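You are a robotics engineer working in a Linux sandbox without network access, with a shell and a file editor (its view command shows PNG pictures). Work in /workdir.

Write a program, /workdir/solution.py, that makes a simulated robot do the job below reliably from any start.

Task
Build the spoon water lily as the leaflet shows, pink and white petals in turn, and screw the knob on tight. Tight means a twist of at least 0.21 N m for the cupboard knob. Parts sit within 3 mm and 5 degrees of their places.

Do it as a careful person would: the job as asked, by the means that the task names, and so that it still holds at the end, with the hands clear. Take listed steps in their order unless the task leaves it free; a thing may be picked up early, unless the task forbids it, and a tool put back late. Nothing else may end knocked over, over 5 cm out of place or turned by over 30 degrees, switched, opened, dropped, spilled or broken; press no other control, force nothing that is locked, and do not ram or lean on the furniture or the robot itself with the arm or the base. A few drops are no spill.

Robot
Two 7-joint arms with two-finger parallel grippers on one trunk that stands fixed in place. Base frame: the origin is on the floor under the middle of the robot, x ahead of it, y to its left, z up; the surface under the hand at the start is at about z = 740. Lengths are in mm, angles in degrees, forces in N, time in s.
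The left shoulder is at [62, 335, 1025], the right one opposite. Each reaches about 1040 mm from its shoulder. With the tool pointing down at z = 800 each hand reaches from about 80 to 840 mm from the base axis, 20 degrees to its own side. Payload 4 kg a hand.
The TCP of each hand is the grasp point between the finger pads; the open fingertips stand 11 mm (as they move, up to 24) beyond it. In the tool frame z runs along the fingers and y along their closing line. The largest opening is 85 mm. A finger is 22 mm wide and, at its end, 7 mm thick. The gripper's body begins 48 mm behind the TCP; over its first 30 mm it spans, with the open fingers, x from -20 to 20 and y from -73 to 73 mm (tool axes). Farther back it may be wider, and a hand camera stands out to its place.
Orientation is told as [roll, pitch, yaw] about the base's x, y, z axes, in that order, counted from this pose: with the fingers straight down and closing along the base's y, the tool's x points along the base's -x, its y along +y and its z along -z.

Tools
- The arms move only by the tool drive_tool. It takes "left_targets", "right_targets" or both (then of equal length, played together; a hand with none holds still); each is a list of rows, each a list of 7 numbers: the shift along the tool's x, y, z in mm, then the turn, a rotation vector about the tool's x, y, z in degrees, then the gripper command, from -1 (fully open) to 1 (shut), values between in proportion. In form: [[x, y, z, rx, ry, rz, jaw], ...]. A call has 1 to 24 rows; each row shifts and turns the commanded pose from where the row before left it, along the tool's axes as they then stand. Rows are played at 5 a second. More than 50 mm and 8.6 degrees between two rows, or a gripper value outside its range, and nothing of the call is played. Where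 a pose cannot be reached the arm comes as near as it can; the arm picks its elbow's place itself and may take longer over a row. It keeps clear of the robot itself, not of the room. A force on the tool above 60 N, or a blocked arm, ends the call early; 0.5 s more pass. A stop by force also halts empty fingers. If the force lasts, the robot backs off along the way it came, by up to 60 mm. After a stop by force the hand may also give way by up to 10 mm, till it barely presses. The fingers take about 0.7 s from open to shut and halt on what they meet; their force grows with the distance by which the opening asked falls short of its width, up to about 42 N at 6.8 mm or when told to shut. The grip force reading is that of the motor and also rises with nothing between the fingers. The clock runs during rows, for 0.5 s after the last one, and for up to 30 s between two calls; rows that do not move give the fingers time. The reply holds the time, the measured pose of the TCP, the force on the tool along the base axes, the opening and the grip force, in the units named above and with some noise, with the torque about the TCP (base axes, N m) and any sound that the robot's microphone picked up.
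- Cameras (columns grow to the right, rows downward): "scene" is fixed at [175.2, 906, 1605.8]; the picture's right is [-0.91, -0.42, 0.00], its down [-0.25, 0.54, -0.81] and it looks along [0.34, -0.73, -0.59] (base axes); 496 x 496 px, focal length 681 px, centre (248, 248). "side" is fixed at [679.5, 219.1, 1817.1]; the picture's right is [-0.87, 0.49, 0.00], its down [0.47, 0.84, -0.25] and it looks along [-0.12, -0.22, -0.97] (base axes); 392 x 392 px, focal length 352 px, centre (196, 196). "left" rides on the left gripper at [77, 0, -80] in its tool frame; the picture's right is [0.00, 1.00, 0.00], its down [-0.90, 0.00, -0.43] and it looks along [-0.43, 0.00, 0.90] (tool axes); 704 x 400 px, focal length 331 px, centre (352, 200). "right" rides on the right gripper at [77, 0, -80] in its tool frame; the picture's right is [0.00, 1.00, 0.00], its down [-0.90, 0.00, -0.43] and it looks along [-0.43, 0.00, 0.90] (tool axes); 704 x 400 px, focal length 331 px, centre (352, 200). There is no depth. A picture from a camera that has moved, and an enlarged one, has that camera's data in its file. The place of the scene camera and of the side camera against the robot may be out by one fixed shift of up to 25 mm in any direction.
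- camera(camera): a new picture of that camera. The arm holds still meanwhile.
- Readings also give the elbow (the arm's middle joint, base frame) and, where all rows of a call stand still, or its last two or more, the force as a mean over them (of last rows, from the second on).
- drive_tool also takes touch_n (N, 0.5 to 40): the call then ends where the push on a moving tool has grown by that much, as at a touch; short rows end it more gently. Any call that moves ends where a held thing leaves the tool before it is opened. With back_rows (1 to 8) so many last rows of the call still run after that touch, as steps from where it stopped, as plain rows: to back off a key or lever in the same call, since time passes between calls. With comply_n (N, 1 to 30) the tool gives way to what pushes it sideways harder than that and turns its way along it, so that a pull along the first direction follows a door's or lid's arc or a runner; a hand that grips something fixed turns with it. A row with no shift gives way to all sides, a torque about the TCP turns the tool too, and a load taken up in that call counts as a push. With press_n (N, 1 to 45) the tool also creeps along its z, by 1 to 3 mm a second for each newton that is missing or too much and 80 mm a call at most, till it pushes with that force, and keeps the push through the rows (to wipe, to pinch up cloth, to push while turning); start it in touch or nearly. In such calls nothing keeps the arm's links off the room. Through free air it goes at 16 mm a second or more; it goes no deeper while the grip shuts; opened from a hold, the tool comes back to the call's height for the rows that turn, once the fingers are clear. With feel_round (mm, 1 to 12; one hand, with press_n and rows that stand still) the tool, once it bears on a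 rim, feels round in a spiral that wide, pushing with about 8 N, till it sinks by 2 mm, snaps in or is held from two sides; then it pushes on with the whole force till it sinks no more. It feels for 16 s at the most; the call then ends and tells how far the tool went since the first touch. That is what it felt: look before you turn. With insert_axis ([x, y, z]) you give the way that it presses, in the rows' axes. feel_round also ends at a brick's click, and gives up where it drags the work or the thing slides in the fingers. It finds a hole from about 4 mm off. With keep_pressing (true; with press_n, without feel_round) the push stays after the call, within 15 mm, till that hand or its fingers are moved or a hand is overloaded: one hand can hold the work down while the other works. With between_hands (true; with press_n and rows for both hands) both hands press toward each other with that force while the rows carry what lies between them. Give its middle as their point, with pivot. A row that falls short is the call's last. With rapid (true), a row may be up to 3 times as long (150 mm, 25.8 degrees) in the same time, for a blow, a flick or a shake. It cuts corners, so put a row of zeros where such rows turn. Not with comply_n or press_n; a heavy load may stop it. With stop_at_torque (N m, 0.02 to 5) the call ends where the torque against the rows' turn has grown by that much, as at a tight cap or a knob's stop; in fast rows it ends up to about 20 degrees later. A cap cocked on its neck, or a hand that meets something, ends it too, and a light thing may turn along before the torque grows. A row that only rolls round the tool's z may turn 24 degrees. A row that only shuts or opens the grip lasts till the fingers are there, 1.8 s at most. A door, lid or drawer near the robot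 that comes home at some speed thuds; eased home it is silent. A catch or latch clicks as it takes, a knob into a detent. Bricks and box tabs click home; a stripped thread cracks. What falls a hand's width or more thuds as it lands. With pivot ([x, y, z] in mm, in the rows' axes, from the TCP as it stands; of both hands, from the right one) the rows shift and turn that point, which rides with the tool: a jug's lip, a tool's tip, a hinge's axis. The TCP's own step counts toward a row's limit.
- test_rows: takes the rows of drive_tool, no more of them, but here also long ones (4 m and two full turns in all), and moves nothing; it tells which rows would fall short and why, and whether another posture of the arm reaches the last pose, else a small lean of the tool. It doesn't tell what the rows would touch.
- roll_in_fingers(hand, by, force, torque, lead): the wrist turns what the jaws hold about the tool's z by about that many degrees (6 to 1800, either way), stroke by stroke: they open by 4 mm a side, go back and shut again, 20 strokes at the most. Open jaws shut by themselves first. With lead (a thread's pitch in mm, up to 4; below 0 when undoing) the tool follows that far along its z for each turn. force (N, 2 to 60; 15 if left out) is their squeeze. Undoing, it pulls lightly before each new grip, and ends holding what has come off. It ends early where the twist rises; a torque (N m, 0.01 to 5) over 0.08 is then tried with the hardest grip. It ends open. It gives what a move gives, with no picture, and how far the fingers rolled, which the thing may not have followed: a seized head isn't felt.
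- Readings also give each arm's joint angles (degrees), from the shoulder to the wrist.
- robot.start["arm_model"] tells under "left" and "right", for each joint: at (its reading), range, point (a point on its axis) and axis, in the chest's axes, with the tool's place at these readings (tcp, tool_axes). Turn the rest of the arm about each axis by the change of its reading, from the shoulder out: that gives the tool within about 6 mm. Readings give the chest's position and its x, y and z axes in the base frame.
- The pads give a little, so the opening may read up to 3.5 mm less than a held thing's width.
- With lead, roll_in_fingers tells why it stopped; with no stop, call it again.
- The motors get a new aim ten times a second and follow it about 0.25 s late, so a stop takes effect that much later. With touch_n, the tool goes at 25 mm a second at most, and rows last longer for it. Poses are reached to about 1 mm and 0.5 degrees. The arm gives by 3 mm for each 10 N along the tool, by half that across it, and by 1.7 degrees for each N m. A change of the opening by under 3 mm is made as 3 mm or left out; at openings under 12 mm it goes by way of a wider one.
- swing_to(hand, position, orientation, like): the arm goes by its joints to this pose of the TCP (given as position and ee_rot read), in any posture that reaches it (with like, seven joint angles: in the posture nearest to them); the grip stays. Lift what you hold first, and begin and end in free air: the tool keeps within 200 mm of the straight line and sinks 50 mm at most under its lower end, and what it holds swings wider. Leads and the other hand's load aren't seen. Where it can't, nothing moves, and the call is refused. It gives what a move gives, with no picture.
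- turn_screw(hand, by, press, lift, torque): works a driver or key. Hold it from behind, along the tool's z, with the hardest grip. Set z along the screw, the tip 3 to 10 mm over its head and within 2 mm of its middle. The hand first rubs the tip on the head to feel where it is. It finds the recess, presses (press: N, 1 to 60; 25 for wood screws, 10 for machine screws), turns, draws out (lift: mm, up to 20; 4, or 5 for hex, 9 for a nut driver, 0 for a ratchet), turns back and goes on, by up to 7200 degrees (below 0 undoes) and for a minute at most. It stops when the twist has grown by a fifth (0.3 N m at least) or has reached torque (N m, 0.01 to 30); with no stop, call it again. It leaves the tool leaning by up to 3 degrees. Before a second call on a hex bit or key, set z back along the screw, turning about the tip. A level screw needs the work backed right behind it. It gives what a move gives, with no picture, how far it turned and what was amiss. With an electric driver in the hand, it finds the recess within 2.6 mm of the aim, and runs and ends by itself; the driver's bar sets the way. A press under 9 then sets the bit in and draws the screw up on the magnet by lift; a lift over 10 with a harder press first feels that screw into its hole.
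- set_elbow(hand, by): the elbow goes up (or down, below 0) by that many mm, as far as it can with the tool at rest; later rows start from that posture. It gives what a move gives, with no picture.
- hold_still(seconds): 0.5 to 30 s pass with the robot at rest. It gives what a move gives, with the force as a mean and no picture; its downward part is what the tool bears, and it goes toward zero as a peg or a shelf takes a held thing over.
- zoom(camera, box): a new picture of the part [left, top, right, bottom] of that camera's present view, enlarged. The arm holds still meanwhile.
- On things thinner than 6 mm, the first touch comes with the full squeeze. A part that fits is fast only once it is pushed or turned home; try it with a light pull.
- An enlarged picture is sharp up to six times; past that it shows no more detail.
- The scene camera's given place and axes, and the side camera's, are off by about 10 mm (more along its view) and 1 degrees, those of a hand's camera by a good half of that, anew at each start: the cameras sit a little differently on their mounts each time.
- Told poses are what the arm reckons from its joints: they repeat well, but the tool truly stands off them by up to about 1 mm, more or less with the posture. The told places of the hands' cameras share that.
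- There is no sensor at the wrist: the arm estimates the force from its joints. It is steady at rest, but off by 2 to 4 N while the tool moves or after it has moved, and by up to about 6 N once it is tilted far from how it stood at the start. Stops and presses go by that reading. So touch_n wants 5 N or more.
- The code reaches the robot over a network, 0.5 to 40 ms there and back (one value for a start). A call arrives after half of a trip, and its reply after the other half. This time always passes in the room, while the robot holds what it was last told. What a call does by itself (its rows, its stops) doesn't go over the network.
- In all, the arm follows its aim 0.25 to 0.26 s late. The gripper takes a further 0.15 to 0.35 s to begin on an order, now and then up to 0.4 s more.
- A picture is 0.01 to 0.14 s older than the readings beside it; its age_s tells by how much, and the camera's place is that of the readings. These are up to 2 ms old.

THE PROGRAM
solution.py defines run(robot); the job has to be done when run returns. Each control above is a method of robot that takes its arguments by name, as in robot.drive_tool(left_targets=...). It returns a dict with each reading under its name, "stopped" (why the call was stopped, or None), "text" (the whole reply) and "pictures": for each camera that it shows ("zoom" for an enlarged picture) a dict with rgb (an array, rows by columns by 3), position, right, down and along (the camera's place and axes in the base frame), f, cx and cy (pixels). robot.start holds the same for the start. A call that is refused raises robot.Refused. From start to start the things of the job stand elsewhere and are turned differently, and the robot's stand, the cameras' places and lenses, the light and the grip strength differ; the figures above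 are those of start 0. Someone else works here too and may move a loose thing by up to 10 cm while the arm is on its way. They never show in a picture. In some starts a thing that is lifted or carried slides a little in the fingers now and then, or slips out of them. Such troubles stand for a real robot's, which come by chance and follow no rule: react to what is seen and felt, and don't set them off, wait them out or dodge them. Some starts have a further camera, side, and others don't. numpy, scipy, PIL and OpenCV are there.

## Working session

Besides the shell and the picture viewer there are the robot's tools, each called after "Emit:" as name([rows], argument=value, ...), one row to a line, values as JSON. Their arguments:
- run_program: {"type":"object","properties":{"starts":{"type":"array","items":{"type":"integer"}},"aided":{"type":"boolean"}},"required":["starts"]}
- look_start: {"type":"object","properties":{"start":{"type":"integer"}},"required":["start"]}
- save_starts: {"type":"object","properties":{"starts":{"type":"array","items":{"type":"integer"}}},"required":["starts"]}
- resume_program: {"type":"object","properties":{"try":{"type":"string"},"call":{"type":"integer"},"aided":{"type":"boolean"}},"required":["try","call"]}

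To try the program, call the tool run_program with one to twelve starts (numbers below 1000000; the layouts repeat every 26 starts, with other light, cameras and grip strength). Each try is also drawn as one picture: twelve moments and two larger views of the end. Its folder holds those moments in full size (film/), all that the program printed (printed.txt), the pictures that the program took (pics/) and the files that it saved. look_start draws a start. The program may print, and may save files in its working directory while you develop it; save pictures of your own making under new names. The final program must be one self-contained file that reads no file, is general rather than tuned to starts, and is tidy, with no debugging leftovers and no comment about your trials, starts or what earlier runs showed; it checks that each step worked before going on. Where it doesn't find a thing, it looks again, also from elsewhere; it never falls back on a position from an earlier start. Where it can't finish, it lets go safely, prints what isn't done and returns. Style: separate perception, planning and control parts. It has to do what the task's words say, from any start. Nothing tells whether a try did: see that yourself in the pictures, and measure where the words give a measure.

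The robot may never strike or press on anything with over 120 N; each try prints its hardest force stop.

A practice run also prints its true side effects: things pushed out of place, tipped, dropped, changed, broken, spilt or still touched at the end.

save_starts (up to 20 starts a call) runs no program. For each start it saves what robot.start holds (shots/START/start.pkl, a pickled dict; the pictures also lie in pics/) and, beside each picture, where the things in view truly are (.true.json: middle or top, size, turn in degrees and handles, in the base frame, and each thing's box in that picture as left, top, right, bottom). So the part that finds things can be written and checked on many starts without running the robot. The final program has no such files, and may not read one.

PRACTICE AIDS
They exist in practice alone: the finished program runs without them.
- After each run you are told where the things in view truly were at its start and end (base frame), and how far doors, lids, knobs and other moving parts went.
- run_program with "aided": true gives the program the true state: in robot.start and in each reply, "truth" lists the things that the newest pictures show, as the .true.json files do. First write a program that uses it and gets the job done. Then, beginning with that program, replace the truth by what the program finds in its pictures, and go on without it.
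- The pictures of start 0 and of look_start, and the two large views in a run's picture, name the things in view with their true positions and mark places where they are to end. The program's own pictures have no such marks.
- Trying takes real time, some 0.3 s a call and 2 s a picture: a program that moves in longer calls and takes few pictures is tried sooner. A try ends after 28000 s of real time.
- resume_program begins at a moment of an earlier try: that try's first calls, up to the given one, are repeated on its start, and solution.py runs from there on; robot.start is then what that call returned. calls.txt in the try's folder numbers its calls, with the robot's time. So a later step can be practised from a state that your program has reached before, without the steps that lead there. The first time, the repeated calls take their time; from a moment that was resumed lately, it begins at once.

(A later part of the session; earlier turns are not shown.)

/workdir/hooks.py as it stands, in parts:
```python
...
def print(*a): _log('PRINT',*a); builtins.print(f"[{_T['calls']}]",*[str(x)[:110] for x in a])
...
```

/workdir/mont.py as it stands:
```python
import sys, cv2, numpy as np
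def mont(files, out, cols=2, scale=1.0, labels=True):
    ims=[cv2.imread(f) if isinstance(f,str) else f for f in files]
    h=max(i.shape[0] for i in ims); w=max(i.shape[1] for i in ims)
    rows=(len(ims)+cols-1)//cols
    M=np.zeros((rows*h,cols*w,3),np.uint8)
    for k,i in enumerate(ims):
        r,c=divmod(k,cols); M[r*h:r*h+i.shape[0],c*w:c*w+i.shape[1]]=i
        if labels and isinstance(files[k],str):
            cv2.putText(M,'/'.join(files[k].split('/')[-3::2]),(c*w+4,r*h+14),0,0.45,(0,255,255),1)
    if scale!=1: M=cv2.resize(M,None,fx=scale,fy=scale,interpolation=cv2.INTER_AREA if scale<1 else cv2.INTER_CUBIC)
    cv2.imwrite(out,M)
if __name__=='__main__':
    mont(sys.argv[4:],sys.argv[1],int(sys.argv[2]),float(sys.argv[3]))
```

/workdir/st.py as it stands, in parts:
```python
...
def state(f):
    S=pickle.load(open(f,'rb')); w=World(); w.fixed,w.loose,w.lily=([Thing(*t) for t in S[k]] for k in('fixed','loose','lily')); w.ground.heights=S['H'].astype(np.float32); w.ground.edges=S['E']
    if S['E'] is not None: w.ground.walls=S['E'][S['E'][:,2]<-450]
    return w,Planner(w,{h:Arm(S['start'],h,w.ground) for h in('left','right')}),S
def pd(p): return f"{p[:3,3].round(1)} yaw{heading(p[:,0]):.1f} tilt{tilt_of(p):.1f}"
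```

View /workdir/v/m.png

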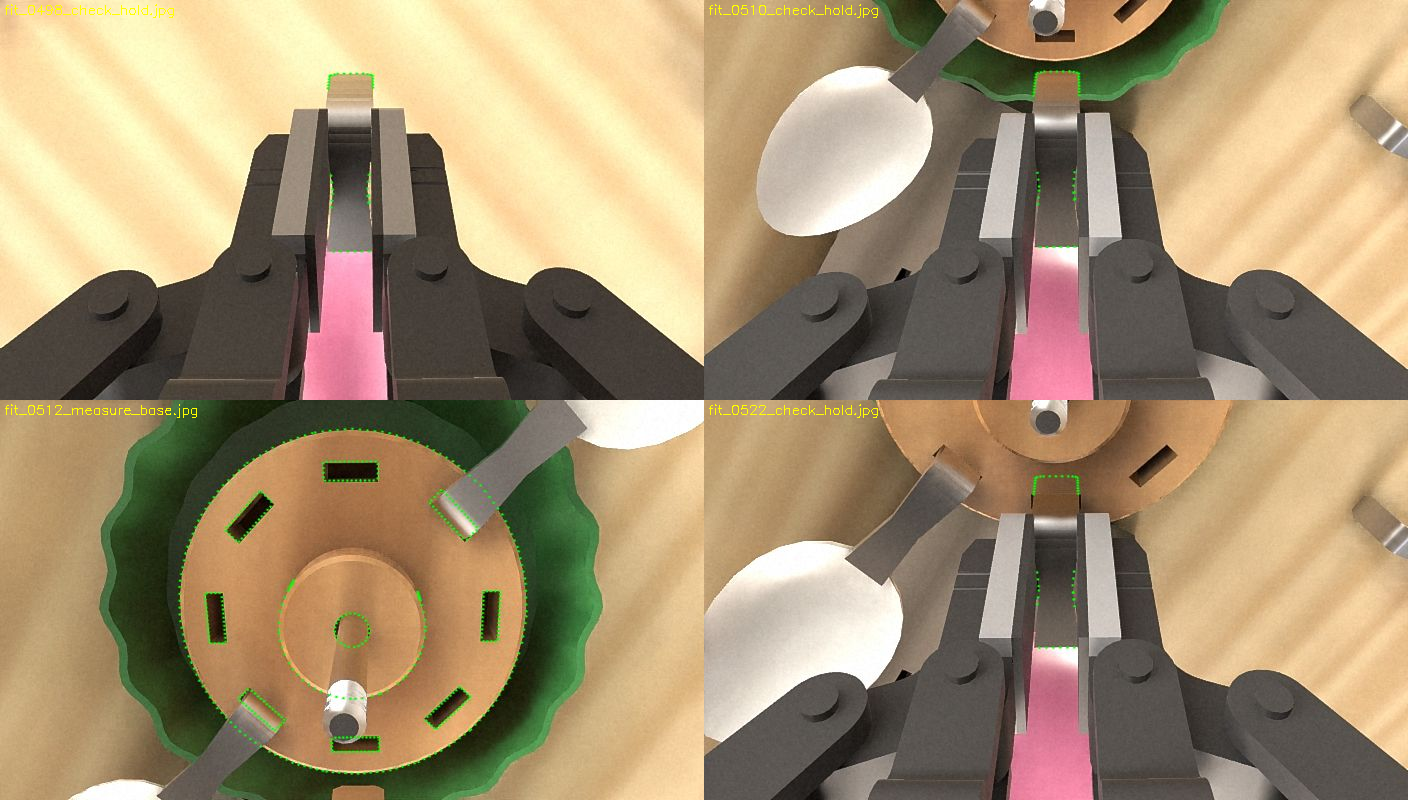

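```bash
cd /workdir; awk -F'[][ ]' '$2>=1120' runs/053_start155/log.txt | cut -c1-200 | grep -v "look_over" | head -120
```

```text
[1121 1588s]    check_hold d=[-0.57 -0.02  0.43] r=[0.2 0.2 0.3] score 0.74 n34 
[1121 1588s]    take width 8.0  
[1126 1603s]    measure_base d=[0.6  0.14 0.17] r=[-0.   0.1 -0.1] score 0.80 n239 
[1128 1604s]    check_hold d=[ 0.09 -0.04 -0.07] r=[-0.  -0.1  0. ] score 0.75 n34 
[1132 1608s]    check_hold d=[-0.14 -0.    0.09] r=[-0.  0. -0.] score 0.74 n34 
[1134 1609s]    measure_base d=[-0.42 -0.02  0.02] r=[-0.   0.   0.4] score 0.79 n171 
[1140 1618s]    insert slot 5 lean 1 d=[-0.31 -0.05 -1.9 ] r=[-0.1 -0.1  0.2] F=[-1.4, -1.4, 5.2]  
[1143 1621s]    let_go [592.7 -28.8 801.3] yaw-91.4 tilt0.3  
[1145 1622s]    confirm d=[-1.44  0.76 -0.36] r=[-0.1  1.9 -0.2] score 0.78 n60 
[1145 1622s] TAKE right disc [ 739.8 -548.1  740. ] yaw-0.8 tilt0.0 pitch-9 roll5 w52 lean10 direct slot None cost 0.3
[1156 1639s]    close_in d=[-0.78  0.58 -0.09] r=[-0. -0. -1.] score 0.82 n296 
[1162 1646s]    check_hold d=[-0.03  0.49 -0.41] r=[ 0.8  0.9 -0.5] score 0.82 n125 
[1162 1646s]    take width 51.1  
[1167 1653s]    measure_base d=[-0.69  0.54 -0.02] r=[ 0.  -0.   0.5] score 0.66 n18 
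[1169 1654s]    check_hold d=[ 0.17 -0.1   0.42] r=[-0.   0.3 -0.1] score 0.81 n125 
[1173 1659s]    check_hold d=[ 0.65 -0.31  1.06] r=[-0.6 -0.9  0.3] score 0.78 n125 
[1180 1666s]    call drive_tool {'touch_n': 7} stopped: stopped in row 10 (right hand): touch {} [590.7, -7.2, 855.9] [-0.9, -0.9, 2.7] 51.1 [0.2, -0.13, 0.07]
[1180 1669s]    insert slot None lean 10 d=[-0.11  0.26 -1.22] r=[ 0.  -0.  -0.4] F=[-0.9, -0.9, 2.7]  
[1183 1672s]    let_go [592.5  -8.3 830. ] yaw-0.4 tilt0.0  
[1185 1673s]    confirm d=[ 0.2   0.31 -0.32] r=[-0.1 -1.3 -0.2] score 0.81 n124 
[1185 1673s] TAKE right knob [ 447.4 -469.7  740. ] yaw56.8 tilt0.0 pitch-0 roll-0 w31 lean0 direct slot None cost 0.0
[1198 1690s]    close_in d=[0.64 0.52 1.01] r=[-0.  -0.   4.4] score 0.72 n172 
[1204 1696s]    check_hold d=[-1.06 -0.21  1.53] r=[-0.2 -0.  -0.2] score 0.73 n68 
[1204 1696s]    take width 31.2  
[1209 1705s]    measure_base d=[ 0.96  0.21 -0.52] r=[-0.   0.  -0.4] score 0.54 n13 
[1211 1706s]    check_hold d=[-0.08  0.18 -0.33] r=[-0.   0.5  0.5] score 0.73 n67 
[1217 1718s]    check_hold d=[ 0.09 -0.94  0.59] r=[-2.3 -0.1  3.6] UNFIRM score 0.58 n106 
[1217 1718s] PRINT Trying again: the knob has slid in the fingers.
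[1217 1718s]    at right [ 30.  50.  -3.  56.   3.  74. 147.] [595.  -9. 897.] open 30.8
[1223 1729s]    check_hold d=[ 0.33  0.01 -0.19] r=[ 0.3 -1.   0.2] score 0.63 n71 
[1225 1731s]    call drive_tool {'touch_n': 6} stopped: stopped in row 7 (right hand): touch {} [411.8, 30.0, 774.3] [-0.9, 1.5, 2.0] 30.8 [-0.15, -0.13, -0.04]
[1228 1736s]    let_go [410.6  30.6 742.4] yaw-0.4 tilt0.2  
[1245 1751s]    review +knob [411.3  31.4 740.9] yaw4.3 tilt0.0 s0.82
[1245 1751s] TAKE left knob [411.3  31.4 740.9] yaw4.3 tilt0.0 pitch-0 roll-0 w31 lean0 direct slot None cost 0.3
[1258 1773s]    close_in d=[-0.72  0.43  0.14] r=[-0.  -0.1  0.1] score 0.75 n183 
[1265 1782s]    check_hold d=[-0.23 -0.19  1.11] r=[-0.3 -0.7  0. ] score 0.63 n68 
[1265 1782s]    take width 31.2  
[1270 1788s]    measure_base d=[-0.94 -0.15 -0.38] r=[-0.  -0.  -0.1] score 0.62 n14 
[1272 1789s]    check_hold d=[ 0.22  0.04 -0.67] r=[0.1 0.5 0.1] UNFIRM score 0.53 n103 
[1277 1799s]    check_hold d=[-0.24  0.02  0.69] r=[ 0.1 -0.5 -0.1] score 0.63 n68 
[1282 1806s]    let_go [401.    0.9 741.5] yaw0.0 tilt0.1  
[1299 1819s]    review +knob [401.7   0.5 740.6] yaw0.2 tilt0.0 s0.82
[1299 1819s] TAKE left knob [401.7   0.5 740.6] yaw0.2 tilt0.0 pitch-0 roll-0 w31 lean0 direct slot None cost 0.0
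[1310 1836s]    close_in d=[-0.21  0.36  0.41] r=[-0.  -0.  -0.1] score 0.73 n182 
[1320 1848s]    check_hold d=[-0.47  0.71  0.78] r=[ 0.  -0.9  0.1] score 0.63 n66 
[1320 1848s]    take width 31.2  
[1325 1862s]    measure_base d=[-0.02 -0.07 -0.62] r=[ 0.1  0.1 -0.2] score 0.70 n25 
[1327 1863s]    check_hold d=[-0.2  -0.59  0.26] r=[-2.1  1.3  1.9] score 0.62 n67 
[1333 1878s]    check_hold d=[-0.15  0.07  0.26] r=[0.6 0.1 0.4] UNFIRM score 0.51 n98 
[1333 1878s] PRINT Trying again: the knob has slid in the fingers.
[1333 1878s]    at left [ 32.  52.  -3.  52.   4.  77. 147.] [593.  -9. 896.] open 31.2
[1339 1890s]    check_hold d=[ 0.42  0.13 -0.13] r=[ 0.3 -1.3  0.6] score 0.61 n101 
[1344 1897s]    let_go [400.6   0.8 741.5] yaw0.1 tilt0.1  
[1361 1910s]    review +knob [401.1   1.1 740.5] yaw3.1 tilt0.0 s0.83
[1361 1910s] TAKE left knob [401.1   1.1 740.5] yaw3.1 tilt0.0 pitch-0 roll-0 w31 lean0 direct slot None cost 1.0
[1372 1928s]    close_in d=[-0.26  0.06  0.54] r=[-0.  -0.   0.2] score 0.74 n183 
[1380 1936s]    check_hold d=[-0.45 -0.02  0.68] r=[-0.1 -0.7  0. ] score 0.64 n68 
[1380 1936s]    take width 31.2  
[1384 1942s]    measure_base d=[-0.04  0.44 -0.11] r=[ 0.  -0.  -0.1] score 0.65 n16 
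[1386 1943s]    check_hold d=[ 0.35 -0.21 -0.97] r=[-0.6  0.6 -0.3] UNFIRM score 0.54 n110 
[1391 1953s]    check_hold d=[-0.37  0.23  0.96] r=[ 0.7 -0.6  0.3] score 0.63 n68 
[1396 1960s]    let_go [400.6   0.7 742.1] yaw0.2 tilt0.4  
[1413 1973s]    review +knob [401.2   0.5 740.1] yaw0.2 tilt0.0 s0.83
[1413 1973s] TAKE left knob [401.2   0.5 740.1] yaw0.2 tilt0.0 pitch-0 roll-0 w31 lean0 direct slot None cost 1.0
[1424 1991s]    close_in d=[-0.29  0.42  0.94] r=[-0. -0. -0.] score 0.74 n180 
[1431 1999s]    check_hold d=[-0.42  0.56  0.69] r=[ 0.2 -0.8 -0. ] score 0.63 n68 
[1431 1999s]    take width 31.2  
[1435 2004s]    measure_base d=[ 0.05 -0.12 -0.13] r=[-0.  -0.  -0.2] score 0.63 n14 
[1437 2005s]    check_hold d=[2.67 0.14 9.47] r=[  0.5 -27.3  -0.3] score 0.55 n107 
[1441 2013s]    check_hold d=[-7.09 -0.27 -6.79] r=[-0.6 28.6  0.6] score 0.76 n99 
[1446 2020s]    let_go [400.1   0.2 747.4] yaw0.1 tilt0.3  
[1463 2033s]    review +knob [455.3  -7.4 740. ] yaw26.5 tilt0.0 s0.79
[1463 2033s] TAKE left knob [455.3  -7.4 740. ] yaw26.5 tilt0.0 pitch-0 roll-0 w31 lean0 CLEAR slot None cost 0.0
[1473 2055s]    LOSE knob [455.4  -7.3 740. ] yaw26.5 tilt0.0 opening 43.1
[1473 2055s]    close_in FAIL score 0.32 n66 [457.   -8.3 739.8] yaw24.7 tilt0.0
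[1473 2055s] PRINT Trying again: the knob is no longer where it was.
[1473 2055s]    at left [ 41.  45.   0.  90.  -0.  44. -22.] [456.  -8. 787.] open 43.1
[1491 2069s]    review +knob [454.8  -7.5 740. ] yaw-107.8 tilt0.0 s0.78
[1491 2069s] TAKE right knob [454.8  -7.5 740. ] yaw-107.8 tilt0.0 pitch-0 roll-0 w31 lean0 CLEAR slot None cost 0.0
[1504 2094s]    close_in d=[-0.36  2.48 -1.53] r=[ 0.  -0.   0.2] score 0.44 n153 
[1510 2101s]    check_hold d=[-0.07 -1.12 -1.73] r=[-2.   0.4 -0.3] score 0.53 n97 
[1510 2101s]    take width 31.2  
[1515 2114s]    check_hold d=[1.48 0.99 2.67] r=[-0.8 -5.2  1.2] score 0.55 n95 
[1520 2122s]    let_go [400.4   0.5 740.3] yaw0.3 tilt0.2  
[1537 2135s]    review +knob [399.8  -1.2 740. ] yaw-0.4 tilt0.0 s0.81
[1537 2135s] TAKE right knob [399.8  -1.2 740. ] yaw-0.4 tilt0.0 pitch-0 roll-0 w31 lean0 direct slot None cost 1.0
[1548 2153s]    close_in d=[-1.32  0.36 -2.26] r=[ 0.  -0.   0.8] score 0.53 n174 
[1556 2162s]    check_hold d=[ 0.91 -0.6  -1.05] r=[-0.2 -2.4 -0.2] score 0.55 n97 
[1556 2162s]    take width 31.2  
[1560 2168s]    measure_base d=[0.45 0.05 0.22] r=[-0. -0. -0.] score 0.67 n23 
[1562 2169s]    check_hold d=[ 0.25  0.05 -0.52] r=[ 0.2  0.1 -0.1] score 0.54 n98 
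[1566 2173s]    check_hold d=[-0.04 -0.01  0.21] r=[-0.2 -0.2 -0.4] UNFIRM score 0.50 n98 
[1566 2173s] PRINT Trying again: the knob has slid in the fingers.
[1566 2173s]    at right [ 29.  51.  -3.  54.   1.  76. 149.] [594.  -8. 899.] open 31.2
[1572 2184s]    check_hold d=[-0.26 -0.05  0.31] r=[0.  0.2 0.5] score 0.55 n96 
[1577 2191s]    let_go [400.1   0.2 740.8] yaw-0.4 tilt0.3  
[1595 2205s]    review +knob [400.    0.7 740. ] yaw-1.4 tilt0.0 s0.81
[1595 2205s] TAKE left knob [400.    0.7 740. ] yaw-1.4 tilt0.0 pitch-0 roll-0 w31 lean0 direct slot None cost 1.3
[1607 2230s]    close_in d=[-2.29  0.49 -2.45] r=[ 0.   0.  -0.9] score 0.52 n170 
[1617 2242s]    check_hold d=[ 1.09 -0.17 -1.71] r=[-0.7 -1.5  0.1] UNFIRM score 0.46 n92 
[1617 2242s]    take width 31.2  
[1622 2251s]    check_hold d=[-0.08  0.    0.02] r=[ 0.1  0.1 -0. ] score 0.47 n96 
[1627 2258s]    let_go [400.9   0.4 740.8] yaw0.4 tilt0.3  
[1644 2270s]    review +knob [401.5   0.1 740. ] yaw1.8 tilt0.0 s0.80
[1644 2270s] TAKE left knob [401.5   0.1 740. ] yaw1.8 tilt0.0 pitch-0 roll-0 w31 lean0 direct slot None cost 1.0
[1655 2289s]    close_in d=[-1.77  0.22 -2.48] r=[ 0.   0.  -1.3] score 0.49 n172 
[1665 2300s]    check_hold d=[ 1.68 -0.3  -2.  ] r=[-0.  -4.2  0.2] UNFIRM score 0.51 n101 
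[1665 2300s]    take width 31.2  
[1670 2309s]    check_hold d=[-0.11 -0.    0.02] r=[0.1 0.3 0.1] score 0.48 n99 
[1675 2316s]    let_go [399.8   0.7 740.1] yaw-0.0 tilt0.1  
[1692 2328s]    review +knob [399.7   0.5 740. ] yaw1.3 tilt0.0 s0.81
[1692 2328s] TAKE left knob [399.7   0.5 740. ] yaw1.3 tilt0.0 pitch-0 roll-0 w31 lean0 direct slot None cost 1.0
[1703 2347s]    close_in d=[-1.83  0.3  -2.55] r=[ 0.   0.  -1.2] score 0.50 n172 
[1710 2354s]    check_hold d=[ 2.15 -0.22 -1.7 ] r=[-0.3 -3.7  0.3] UNFIRM score 0.51 n109 
[1710 2354s]    take width 31.2  
[1715 2363s]    check_hold d=[ 0.16  0.03 -0.33] r=[ 0.1 -0.3  0.1] score 0.49 n98 
[1720 2370s]    let_go [400.1   0.2 740.5] yaw-0.4 tilt0.3  
[1720 2370s] PRINT Stopped: a step keeps failing. Not built in: knob.
[1723 2375s] END cpu 219
```

```bash
cd /workdir/runs/053_start155; python ../../mont.py /workdir/v/m.png 3 0.66 fit_1198* fit_1204* fit_1211* fit_1217* fit_1265* fit_1272* fit_1437* fit_1441* fit_1473* fit_1504* fit_1548* fit_1655*
```

```text
(no output)
```

View /workdir/v/m.png

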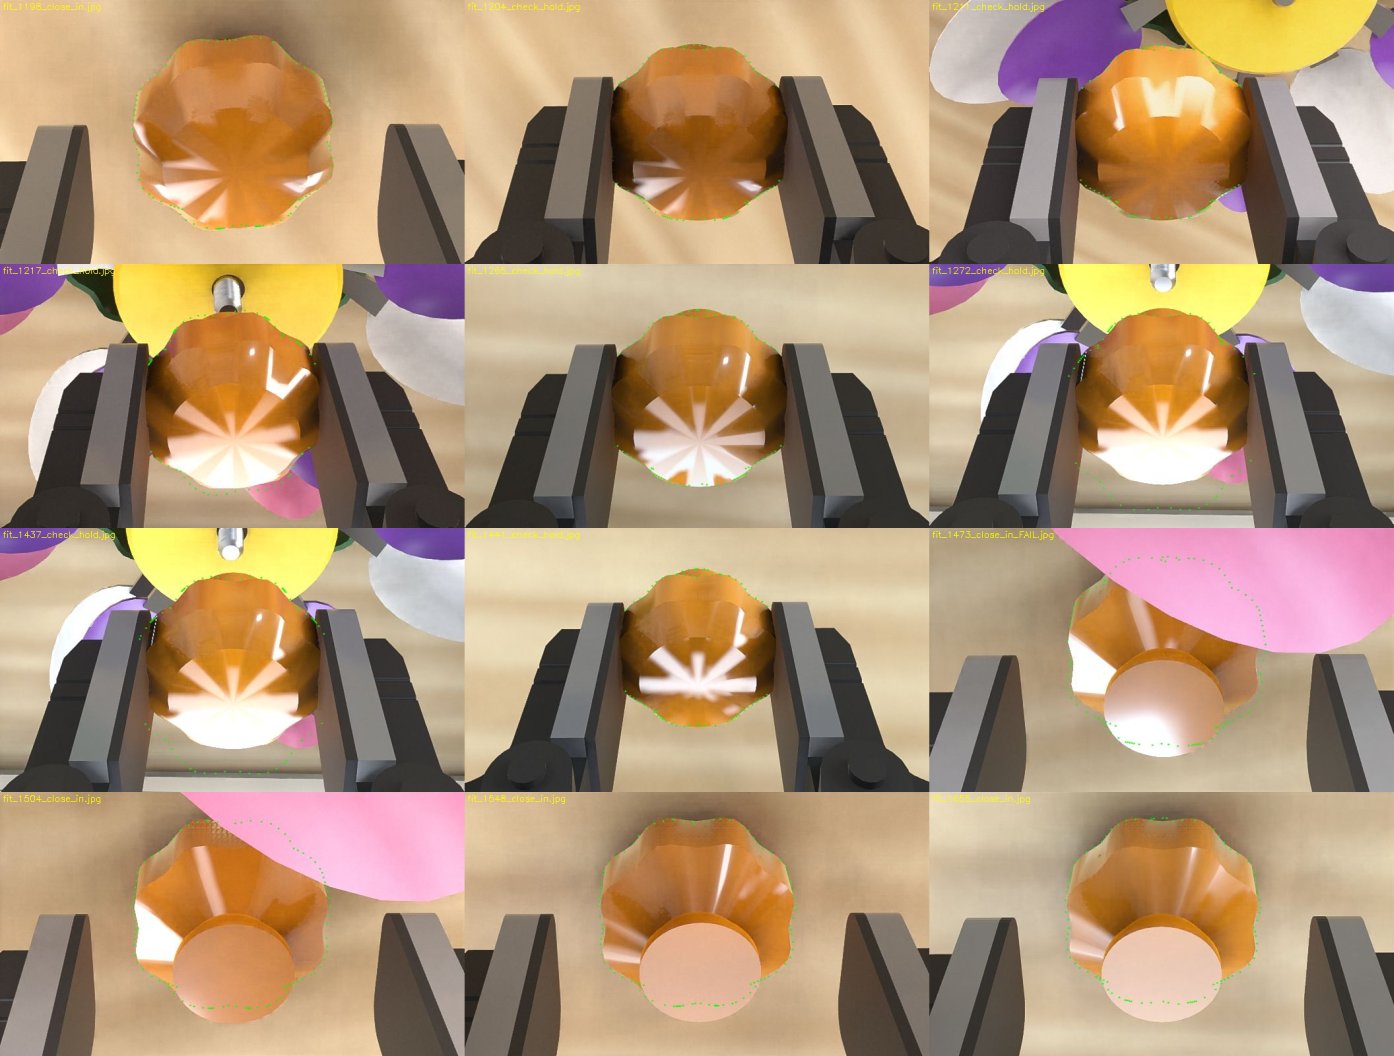

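```bash
cd /workdir; awk -F'[][ ]' '$2>=690 && $2<=775' runs/053_start156/log.txt | cut -c1-220; echo; python lg.py -b runs/053_start158 | cut -c1-220 | head -30
```

```text
[694 1023s]    check_hold d=[-0.13 -0.02 -0.16] r=[-0.1  0.3 -0.2] score 0.79 n165 
[694 1023s]    take width 10.1  
[698 1030s]    measure_base d=[ 0.53  0.04 -0.08] r=[-0. -0. -0.] score 0.76 n194 
[700 1032s]    check_hold d=[0.28 0.06 0.07] r=[ 0.3 -0.2  0.2] score 0.80 n169 
[704 1038s]    check_hold d=[ 0.58 -0.13  0.02] r=[-0.4 -0.6 -0.1] score 0.78 n170 
[706 1039s]    measure_base d=[-0.43  0.01  0.02] r=[-0. -0.  0.] score 0.71 n36 
[713 1048s]    insert slot 2 lean 6 d=[ 0.47  0.82 -1.15] r=[0.2 0.3 0.1] F=[-1.9, -1.0, 5.0]  
[716 1052s]    let_go [ 670.9 -160.   768.5] yaw-59.6 tilt0.3  
[718 1053s]    confirm d=[-0.14  0.85 -0.07] r=[0.  1.3 0.1] score 0.79 n200 
[718 1053s] TAKE left white spoon [862.1 134.5 740.8] yaw162.9 tilt23.1 pitch10 roll-15 w10 lean36 RELAY slot 5 cost 2.3
[732 1083s]    close_in d=[-1.22  0.31 -0.67] r=[ 2.2 -0.4  0.9] score 0.77 n178 
[736 1087s]    call drive_tool {} stopped: stopped in row 3 (left hand): the held thing left the tool {'heard': 'thud'} [841.0, 146.1, 808.4] [3.6, -1.6, 1.5] 0.0 [0.49, 0.34, -0.05]
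[736 1088s] PRINT Trying again: a move was stopped: stopped in row 3 (left hand): the held thing left the tool; the commanded pose is now the measured one.
[736 1088s]    at left [  2.  64.  -7.  56. -29.  35.  35.] [841. 146. 808.] open 0.0
[755 1102s]    review +white spoon [875.3  92.1 744.8] yaw142.3 tilt27.4 s0.84
[755 1102s]    look_over [805. 151. 750.] []  cpu6
[755 1102s]    LOSE white spoon [875.3  92.1 744.8] yaw142.3 tilt27.4 opening 85.1
[755 1102s] PRINT Trying again: the white spoon can't be taken as it seems to lie.
[755 1102s]    at left [27. 48.  1. 55. 21. 63. 13.] [726. 106. 957.] open 85.1
[772 1120s]    review +white spoon [875.   92.1 746.2] yaw143.0 tilt28.7 s0.84
[772 1120s]    look_over [830. 133. 751.] []  cpu6
[772 1120s]    LOSE white spoon [875.   92.1 746.2] yaw143.0 tilt28.7 opening 85.1
[772 1120s] PRINT Trying again: the white spoon can't be taken as it seems to lie.
[772 1120s]    at left [28. 53.  1. 44. 19. 69. 15.] [750.  88. 958.] open 85.1

== runs/053_start158
  cal tilt22.9 False d=[0. 0. 0.] r=[0. 0. 0.] miss (4, (0.22)) 
     131 205s survey missing [] cpu77
174 r large (697,-465) t0 p-0 l0 sN c0.3 ch.82[-0.2,0.2,-4.2|0.4,0.4,0.2] in[-0.4,-0.6,-1.5] ok.82[-0.6,-0.6,-0.8|0.1]
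217 l pink (677,20) t23 p5 l28 CLEAR w10 sN c0.1 ch.82[-1.8,0.2,0.8|-0.8,5.3,-0.2]
266 r teaspoon (719,-187) t3 p-0 l3 CLEAR w8 sN c1.7 ch.79[-0.2,0.4,2.5|-0.8,1.2,-1.1]
     288 call swing_to {} stopped: stopped (right hand): the held thing left the tool {'heard': 'thud, thud'} [338.9, -109.3, 906.3] [-2.1, 3.1, 2.8] 0.0 [-0.46, -0.46, 0.26]
     288 463s PRINT Trying again: a swing was stopped: stopped (right hand): the held thing left the tool; the commanded pose is now the measured one.
     304 474s look_over [ 376. -110. 750.] ['teaspoon'] 
     319 484s look_over [ 506. -110. 750.] ['teaspoon'] 
     334 495s look_over [376. 20. 750.] ['teaspoon'] 
     349 505s look_over [ 246. -110. 750.] ['teaspoon'] 
     364 515s look_over [ 376. -240. 750.] ['teaspoon'] 
549 l pink (497,115) t23 p15 l38 s5 c1.0
     567 call drive_tool {} stopped: stopped in row 3 (left hand): the held thing left the tool {} [472.3, 100.5, 809.4] [0.1, -0.3, -1.9] 0.0 [0.2, -0.3, 0.14]
     567 806s PRINT Trying again: a move was stopped: stopped in row 3 (left hand): the held thing left the tool; the commanded pose is now the measured one.
     585 820s look_over [446. 85. 750.] ['teaspoon'] 
     599 831s look_over [576. 85. 750.] ['teaspoon'] 
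     615 842s look_over [446. 215. 750.] ['teaspoon'] 
     629 851s look_over [316. 85. 750.] ['teaspoon'] 
     644 861s look_over [446. -45. 750.] ['teaspoon'] 
689 l pink (741,242) t22 p-25 l4 RELAY w10 s1 c1.1 ch.82[-0.8,0.6,-0.0|1.8,2.4,0.5]
     741 993s look_over [493. 53. 752.] ['teaspoon'] 
     755 1003s look_over [623. 53. 752.] ['teaspoon'] 
     770 1014s look_over [493. 183. 752.] ['teaspoon'] 
     784 1023s look_over [363. 53. 752.] ['teaspoon'] 
     799 1033s look_over [493. -77. 752.] ['teaspoon'] 
     892 1154s look_over [493. 53. 751.] ['teaspoon'] cpu8
     906 1169s look_over [623. 53. 751.] ['teaspoon'] 
     921 1179s look_over [493. 183. 751.] ['teaspoon'] 
```

View /workdir/runs/053_start156/film.png

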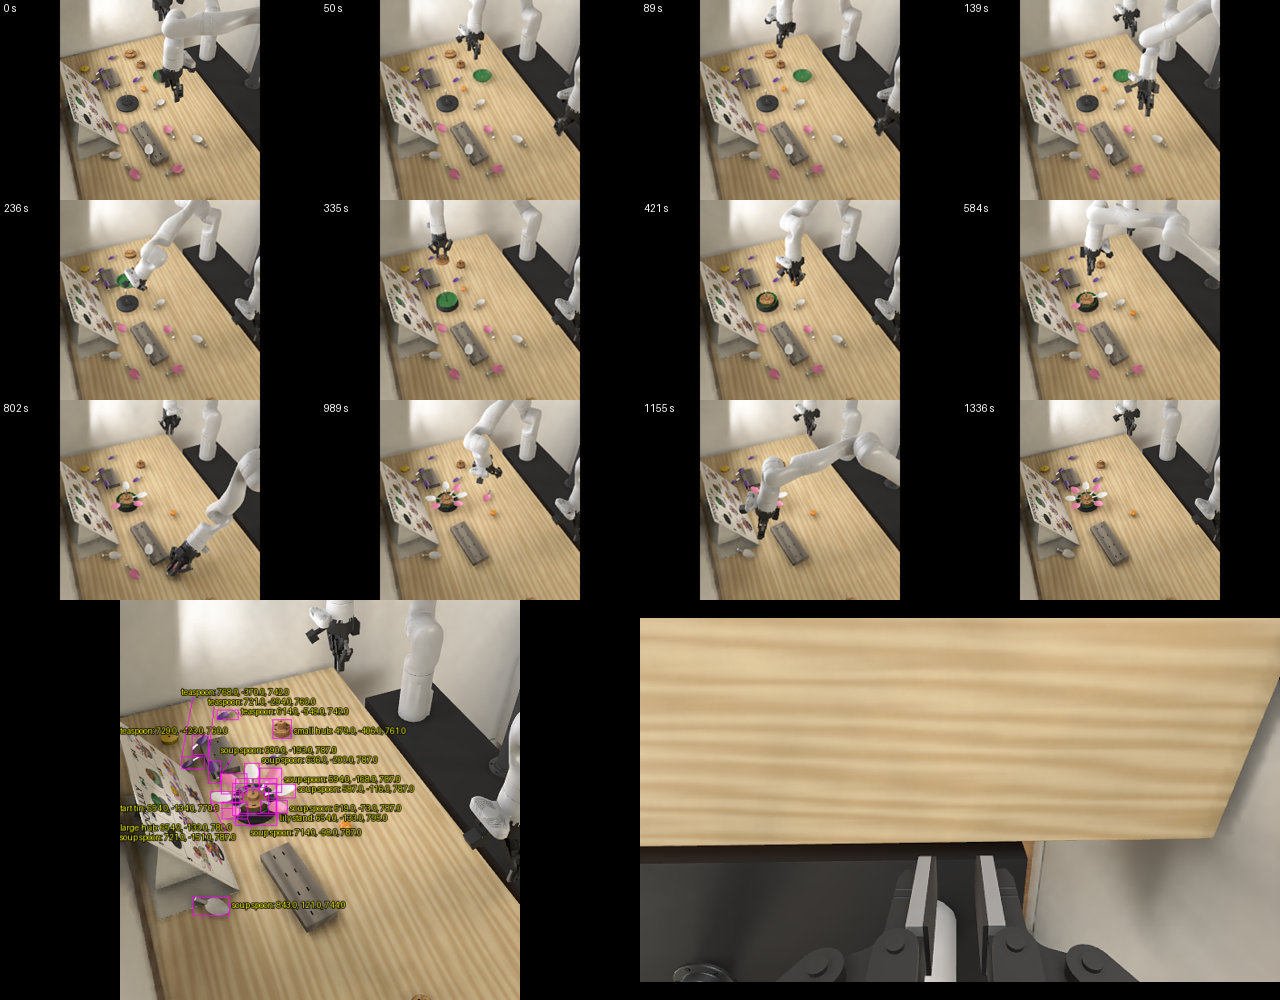

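```bash
cd /workdir; cat src/f_route.py src/e_arm.py; awk -F'[][ ]' '$2>=266 && $2<=290' runs/053_start158/log.txt | cut -c1-220; sed -n 280,289p runs/053_start158/calls.txt; python - <<'E'
from st import *
w,P,S=state('runs/053_start158/state_0288.pkl'); print(S['E'])
for t in w.things: print(t.kind,pd(t.pose))
E
```

```text
# ======================================================================================
# Planning: ways through the free air
# ======================================================================================

def camera_pose(eye, target, top):
    """Looking from the eye at the target, with the picture's top toward that side."""
    along = unit(np.array(target, float) - eye)
    right = unit(np.cross(along, top))
    return frame(np.c_[right, np.cross(along, right), along], eye)


def looking_down(point, height, yaw, aside=0.0, up=15.0):
    """The tool's pose with its camera straight over a point, which shows off the picture's middle."""
    return shift(point + height * Z) @ turn(Z, yaw) @ turn(X, 180 - up) @ turn(Y, aside) @ inverse(CAMERA_MOUNT)


class Router:
    """Ways for one hand. Its body is given by points in the tool's frame, a held thing's included."""

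    CRUISE = TABLE + 135
    LIFT = np.array([0, -1.0, 0, 0, 0, 0, 0])
    FOLD = np.array([0, -1.0, 0, 1.5, 0, -0.5, 0])
    LONGEST_SWING = np.array([45, 45, 45, 45, 45, 45, 150])

    def __init__(self, arm, body, heights):
        self.arm, self.body, self.heights = arm, body, heights

    def line_is_free(self, first, last, margin):
        count = int(np.linalg.norm((last - first)[:3, 3]) / 8) + 1
        return all(self.heights.clears(place(blend(first, last, k / count), self.body), margin)
                   for k in range(1, count + 1))

    def overhead(self, path):
        """The pose at cruising height that leads straight to a path, and the posture there; or None."""
        tool = path[0]
        rise = max(self.CRUISE - place(tool, self.body)[:, 2].min(), 0)
        inward = unit((self.arm.shoulder - tool[:3, 3]) * [1, 1, 0])
        tops = [shift(share * rise * (Z + slant * inward)) @ tool
                for share, slant in ((1, 0), (1, 0.2), (1, 0.5), (0.6, 0), (0.6, 0.5), (0.3, 0))]
        postures, strain = self.arm.postures_along([[top, *path] for top in tops])
        for k in np.argsort(strain + 0.5 * np.arange(len(tops))):
            if np.isfinite(strain[k]) and (k == 0 or self.line_is_free(tool, tops[k], Heights.TIGHT)):
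                return tops[k], postures[k, 0]
        return None

    def swing_is_free(self, postures, margin):
        between = np.vstack([np.linspace(a, b, int(np.abs(b - a).max() / 2) + 2)
                             for a, b in zip(postures, postures[1:])])
        tools, joints, _, _ = self.arm.forward(between)
        bodies = self.body @ tools[:, :3, :3].transpose(0, 2, 1) + tools[:, None, :3, 3]
        points = np.hstack([bodies, forearm_points(joints)])
        if margin == Heights.NONE:
            points = points[:, self.heights.clears(points[0, :, None], margin)]
        floor, room = min(self.CRUISE, *bodies[[0, -1], :, 2].min(1)) - 12, self.arm.wall_room(between)
        return (bodies[..., 2].min() > floor and room.min() > min(room[0], room[-1], 95) - 25 + margin[0] / 2
                and self.heights.clears(points, margin).all())

    def swings(self, first, last):
        """The postures through which the arm gets from one posture to another; or None."""
        plain = [[]] + [[first + size * way, last + size * way]
                        for size in (6, 12, 20, 30) for way in (self.LIFT, self.FOLD)]
        chance = np.random.default_rng(0)
        odd = [[first + chance.uniform() * (last - first) + size * chance.normal(size=7)]
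               for size in np.linspace(5, 40, 500)]
        for margin, detour in itertools.chain(itertools.product((Heights.WIDE, Heights.ROOMY, Heights.NONE), plain),
                                              itertools.product((Heights.ROOMY, Heights.NONE), odd)):
            postures = [first, *detour, last]
            if all((self.arm.room(posture) > -4).all() for posture in detour) and self.swing_is_free(postures, margin):
                return [posture for a, b in zip(postures, postures[1:])
                        for posture in np.linspace(a, b, int((np.abs(b - a) / self.LONGEST_SWING).max()) + 2)[1:]]
        return None

    def ranked(self, tools, posture, costs=0.0):
        """Of some poses in the free air those that the arm reaches, the best first, weighing in the way there."""
        postures, strain = self.arm.postures_along(np.array(tools)[:, None])
        costs = costs + strain / 3 + np.nan_to_num(np.abs(postures[:, 0] - posture).max(1)) / 400
        return (tools[k] for k in np.argsort(costs)
                if np.isfinite(costs[k]) and self.heights.clears(place(tools[k], self.body), Heights.ROOMY))


# ======================================================================================
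# Planning: the arms' postures
# ======================================================================================

class Arm:
    """The kinematics of one arm, for many postures at once."""

    ELBOW_TWISTS = (0.0, -15.0, 15.0, -30.0, 30.0, -50.0, 50.0)
    MARGINS = np.array([8.0, 8.0, 8.0, 5.0, 8.0, 4.0, 5.0])
    LEAST_BENDS = {1: -30.0, 3: 20.0, 5: 12.0}     # of the shoulder, the elbow and the wrist

    def __init__(self, start, hand, ground):
        self.ground, model = ground, start["arm_model"][hand]
        chest = frame(np.array(start["chest axes"]).T, start["chest position"])
        self.points, self.axes = place(chest, model["point"]), unit(np.array(model["axis"]) @ chest[:3, :3].T)
        self.tool = chest @ frame(np.array(model["tool_axes"]).T, model["tcp"])
        tool, points, axes, _ = self.forward(-np.array([model["at"]]))
        self.tool, self.points, self.axes = tool[0], points[0], axes[0]
        self.low, self.high = np.array(model["range"]).T + [self.MARGINS, -self.MARGINS]
        self.low[list(self.LEAST_BENDS)] = list(self.LEAST_BENDS.values())
        self.shoulder = self.points[1]
        self.wrist = place(inverse(self.tool), self.points[5])
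        self.links = np.linalg.norm(self.points[[3, 5]] - self.points[[1, 3]], axis=1)

    def forward(self, postures, joints=7):
        """Tool poses, the joints' points and axes, and the turn that the first joints make."""
        moved = np.tile(np.eye(4), (len(postures), 1, 1))
        points, axes = [], []
        for point, axis, angles in list(zip(self.points, self.axes, np.radians(postures).T))[:joints]:
            points.append(moved[:, :3, :3] @ point + moved[:, :3, 3])
            axes.append(moved[:, :3, :3] @ axis)
            cross = np.cross(np.eye(3), axis)
            angles = angles[:, None, None]
            moved[:, :3, :3] = moved[:, :3, :3] @ (np.eye(3) + np.sin(angles) * cross
                                                   + (1 - np.cos(angles)) * cross @ cross)
            moved[:, :3, 3] = points[-1] - moved[:, :3, :3] @ point
        return moved @ self.tool, np.stack(points, 1), np.stack(axes, 1), moved

    def solve(self, poses, twists):
        """Elbow-up postures for the poses with the third joint given; NaN where there is none."""
        wrists = poses[:, :3, :3] @ self.wrist + poses[:, :3, 3]
        reach = wrists - self.shoulder
        upper, fore = self.links
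        bend = np.arccos(np.clip(((reach ** 2).sum(1) - upper ** 2 - fore ** 2) / (2 * upper * fore), -1, 0.98))
        lean = (np.arctan2(np.hypot(reach[:, 0], reach[:, 1]), reach[:, 2])
                - np.arctan2(fore * np.sin(bend), upper + fore * np.cos(bend)))
        signs = np.sign(self.axes[:, 2])
        postures = np.zeros((len(poses), 7))
        postures[:, [0, 1, 3]] = np.degrees([signs[0] * np.arctan2(reach[:, 1], reach[:, 0]), lean, bend]).T
        postures[:, 2] = twists
        for _ in range(7):
            _, points, axes, moved = self.forward(postures, 4)
            wrist = moved[:, :3, :3] @ self.points[5] + moved[:, :3, 3]
            slopes = np.cross(axes, wrist[:, None] - points)[:, [0, 1, 3]]
            steps = np.linalg.solve(slopes @ slopes.transpose(0, 2, 1) + 25 * np.eye(3),
                                    slopes @ (wrists - wrist)[..., None])[..., 0]
            postures[:, [0, 1, 3]] += np.degrees(np.clip(steps, -0.4, 0.4))
        rest = moved[:, :3, :3].transpose(0, 2, 1) @ poses[:, :3, :3] @ self.tool[:3, :3].T
        postures[:, 4] = signs[4] * np.degrees(np.arctan2(rest[:, 1, 2], rest[:, 0, 2]))
        postures[:, 5] = np.degrees(np.arccos(np.clip(rest[:, 2, 2], -1, 1)))
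        postures[:, 6] = signs[6] * np.degrees(np.arctan2(rest[:, 2, 1], -rest[:, 2, 0]))
        good = (np.linalg.norm(wrists - wrist, axis=1) < 1) & (self.room(postures) > 0).all(1)
        return np.where(good[:, None], postures, np.nan)

    def room(self, postures):
        return np.minimum(postures - self.low, self.high - postures)

    def wall_room(self, postures):
        """How far the forearm's axis is from what may hang on the walls."""
        joints = self.forward(postures, 6)[1]
        return self.ground.room_by_walls(np.linspace(joints[:, 3], joints[:, 5], 4)).min(0)

    def strain(self, postures):
        """It grows toward the joints' limits, with the elbow's twist and near the walls."""
        strain = (np.maximum(1 - self.room(postures) / 15, 0) ** 2).sum(1) + np.abs(postures[:, 2]) / 50
        valid = np.isfinite(strain)
        strain[valid] += (np.maximum(110 - self.wall_room(postures[valid]), 0) / 18) ** 2
        return strain

    def postures_along(self, paths):
        """For each short path of tool poses, the easiest postures that follow it, and their strain."""
        paths = np.array(paths)
        count, length, twists = len(paths), paths.shape[1], len(self.ELBOW_TWISTS)
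        found = self.solve(np.repeat(paths, twists, axis=0).reshape(-1, 4, 4),
                           np.tile(np.repeat(self.ELBOW_TWISTS, length), count)).reshape(count, twists, length, 7)
        strain = self.strain(found.reshape(-1, 7)).reshape(found.shape[:3]).max(2)
        jumps = np.abs(np.diff(found, axis=2)).max((2, 3), initial=0)
        strain = np.where(jumps < 60, np.nan_to_num(strain, nan=np.inf), np.inf)
        best = strain.argmin(1)
        return found[np.arange(count), best], strain[np.arange(count), best]
[266 418s]    review +pink spoon [426.4 -20.4 740.2] yaw-0.4 tilt22.9 s0.81
[266 418s]    look_over [488. -20. 751.] []  cpu3
[266 418s] TAKE right teaspoon [ 719.9 -187.1  741.2] yaw-105.6 tilt3.1 pitch-0 roll-0 w8 lean3 CLEAR slot None cost 1.7
[279 449s]    close_in d=[-0.74 -2.01 -0.05] r=[-2.8  0.8  0.2] score 0.80 n350 
[285 455s]    check_hold d=[-0.18  0.4   2.54] r=[-0.8  1.2 -1.1] score 0.79 n131 
[285 455s]    take width 8.0  
[288 460s]    call swing_to {} stopped: stopped (right hand): the held thing left the tool {'heard': 'thud, thud'} [338.9, -109.3, 906.3] [-2.1, 3.1, 2.8] 0.0 [-0.46, -0.46, 0.26]
[288 463s] PRINT Trying again: a swing was stopped: stopped (right hand): the held thing left the tool; the commanded pose is now the measured one.
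[288 463s]    at right [ 28.  30.  -0.  99. -12.  72. -23.] [ 339. -109.  906.] open 0.0
280 449.8 s drive_tool
281 451.6 s drive_tool
282 452.7 s drive_tool
283 453.8 s drive_tool
284 454.9 s hold_still
285 454.9 s zoom
286 456.8 s drive_tool
287 459.9 s swing_to
288 463.1 s swing_to
289 464.7 s hold_still
[[   -0.      -1.    -627.5 ]
 [    0.71    -0.71 -1134.91]
 [    1.      -0.    -982.5 ]
 [   -1.       0.     202.5 ]
 [   -1.       0.01   211.5 ]
 [   -0.15     0.99  -693.37]
 [   -0.24     0.97  -656.67]
 [    0.       1.    -812.5 ]
 [    0.31     0.95 -1014.58]]
leaflet [764.1 -65.  737.2] yaw1.1 tilt0.7
white spoon [608.5 188.1 749.8] yaw-7.8 tilt4.1
small hub [ 551.  -418.6  740. ] yaw-17.0 tilt0.0
long rack [601.5 218.4 741.9] yaw171.9 tilt0.0
pink spoon [321.7 399.6 741. ] yaw-62.7 tilt24.3
pink spoon [497.9 115.6 740.7] yaw-148.8 tilt23.3
pink spoon [741.3 242.  740.6] yaw-25.5 tilt22.1
short rack [ 701.  -273.3  740.6] yaw3.1 tilt0.0
white spoon [697.4 348.  741. ] yaw-87.3 tilt23.4
teaspoon [ 500.6 -156.3  740.3] yaw131.7 tilt25.2
disc [ 810.7 -345.9  740. ] yaw-1.1 tilt0.0
white spoon [560.8 358.5 740.2] yaw-7.4 tilt21.5
teaspoon [363.8  49.4 740.3] yaw-81.6 tilt26.9
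teaspoon [ 574.  -271.6  740.3] yaw42.8 tilt28.0
white spoon [811.7 249.4 740.7] yaw60.3 tilt22.7
knob [ 528.8 -111.1  740.7] yaw17.8 tilt0.0
teaspoon [ 313.2 -266.3  740.3] yaw-92.5 tilt26.9
teaspoon [ 946.4 -315.1  740.3] yaw-125.5 tilt28.4
pink spoon [426.4 -20.4 740.2] yaw-0.4 tilt22.9
stand [658.5 -71.3 741.5] yaw2.5 tilt0.0
tin [658.5 -71.3 763.5] yaw29.7 tilt0.0
large hub [658.5 -71.3 765.5] yaw-0.5 tilt0.0
```

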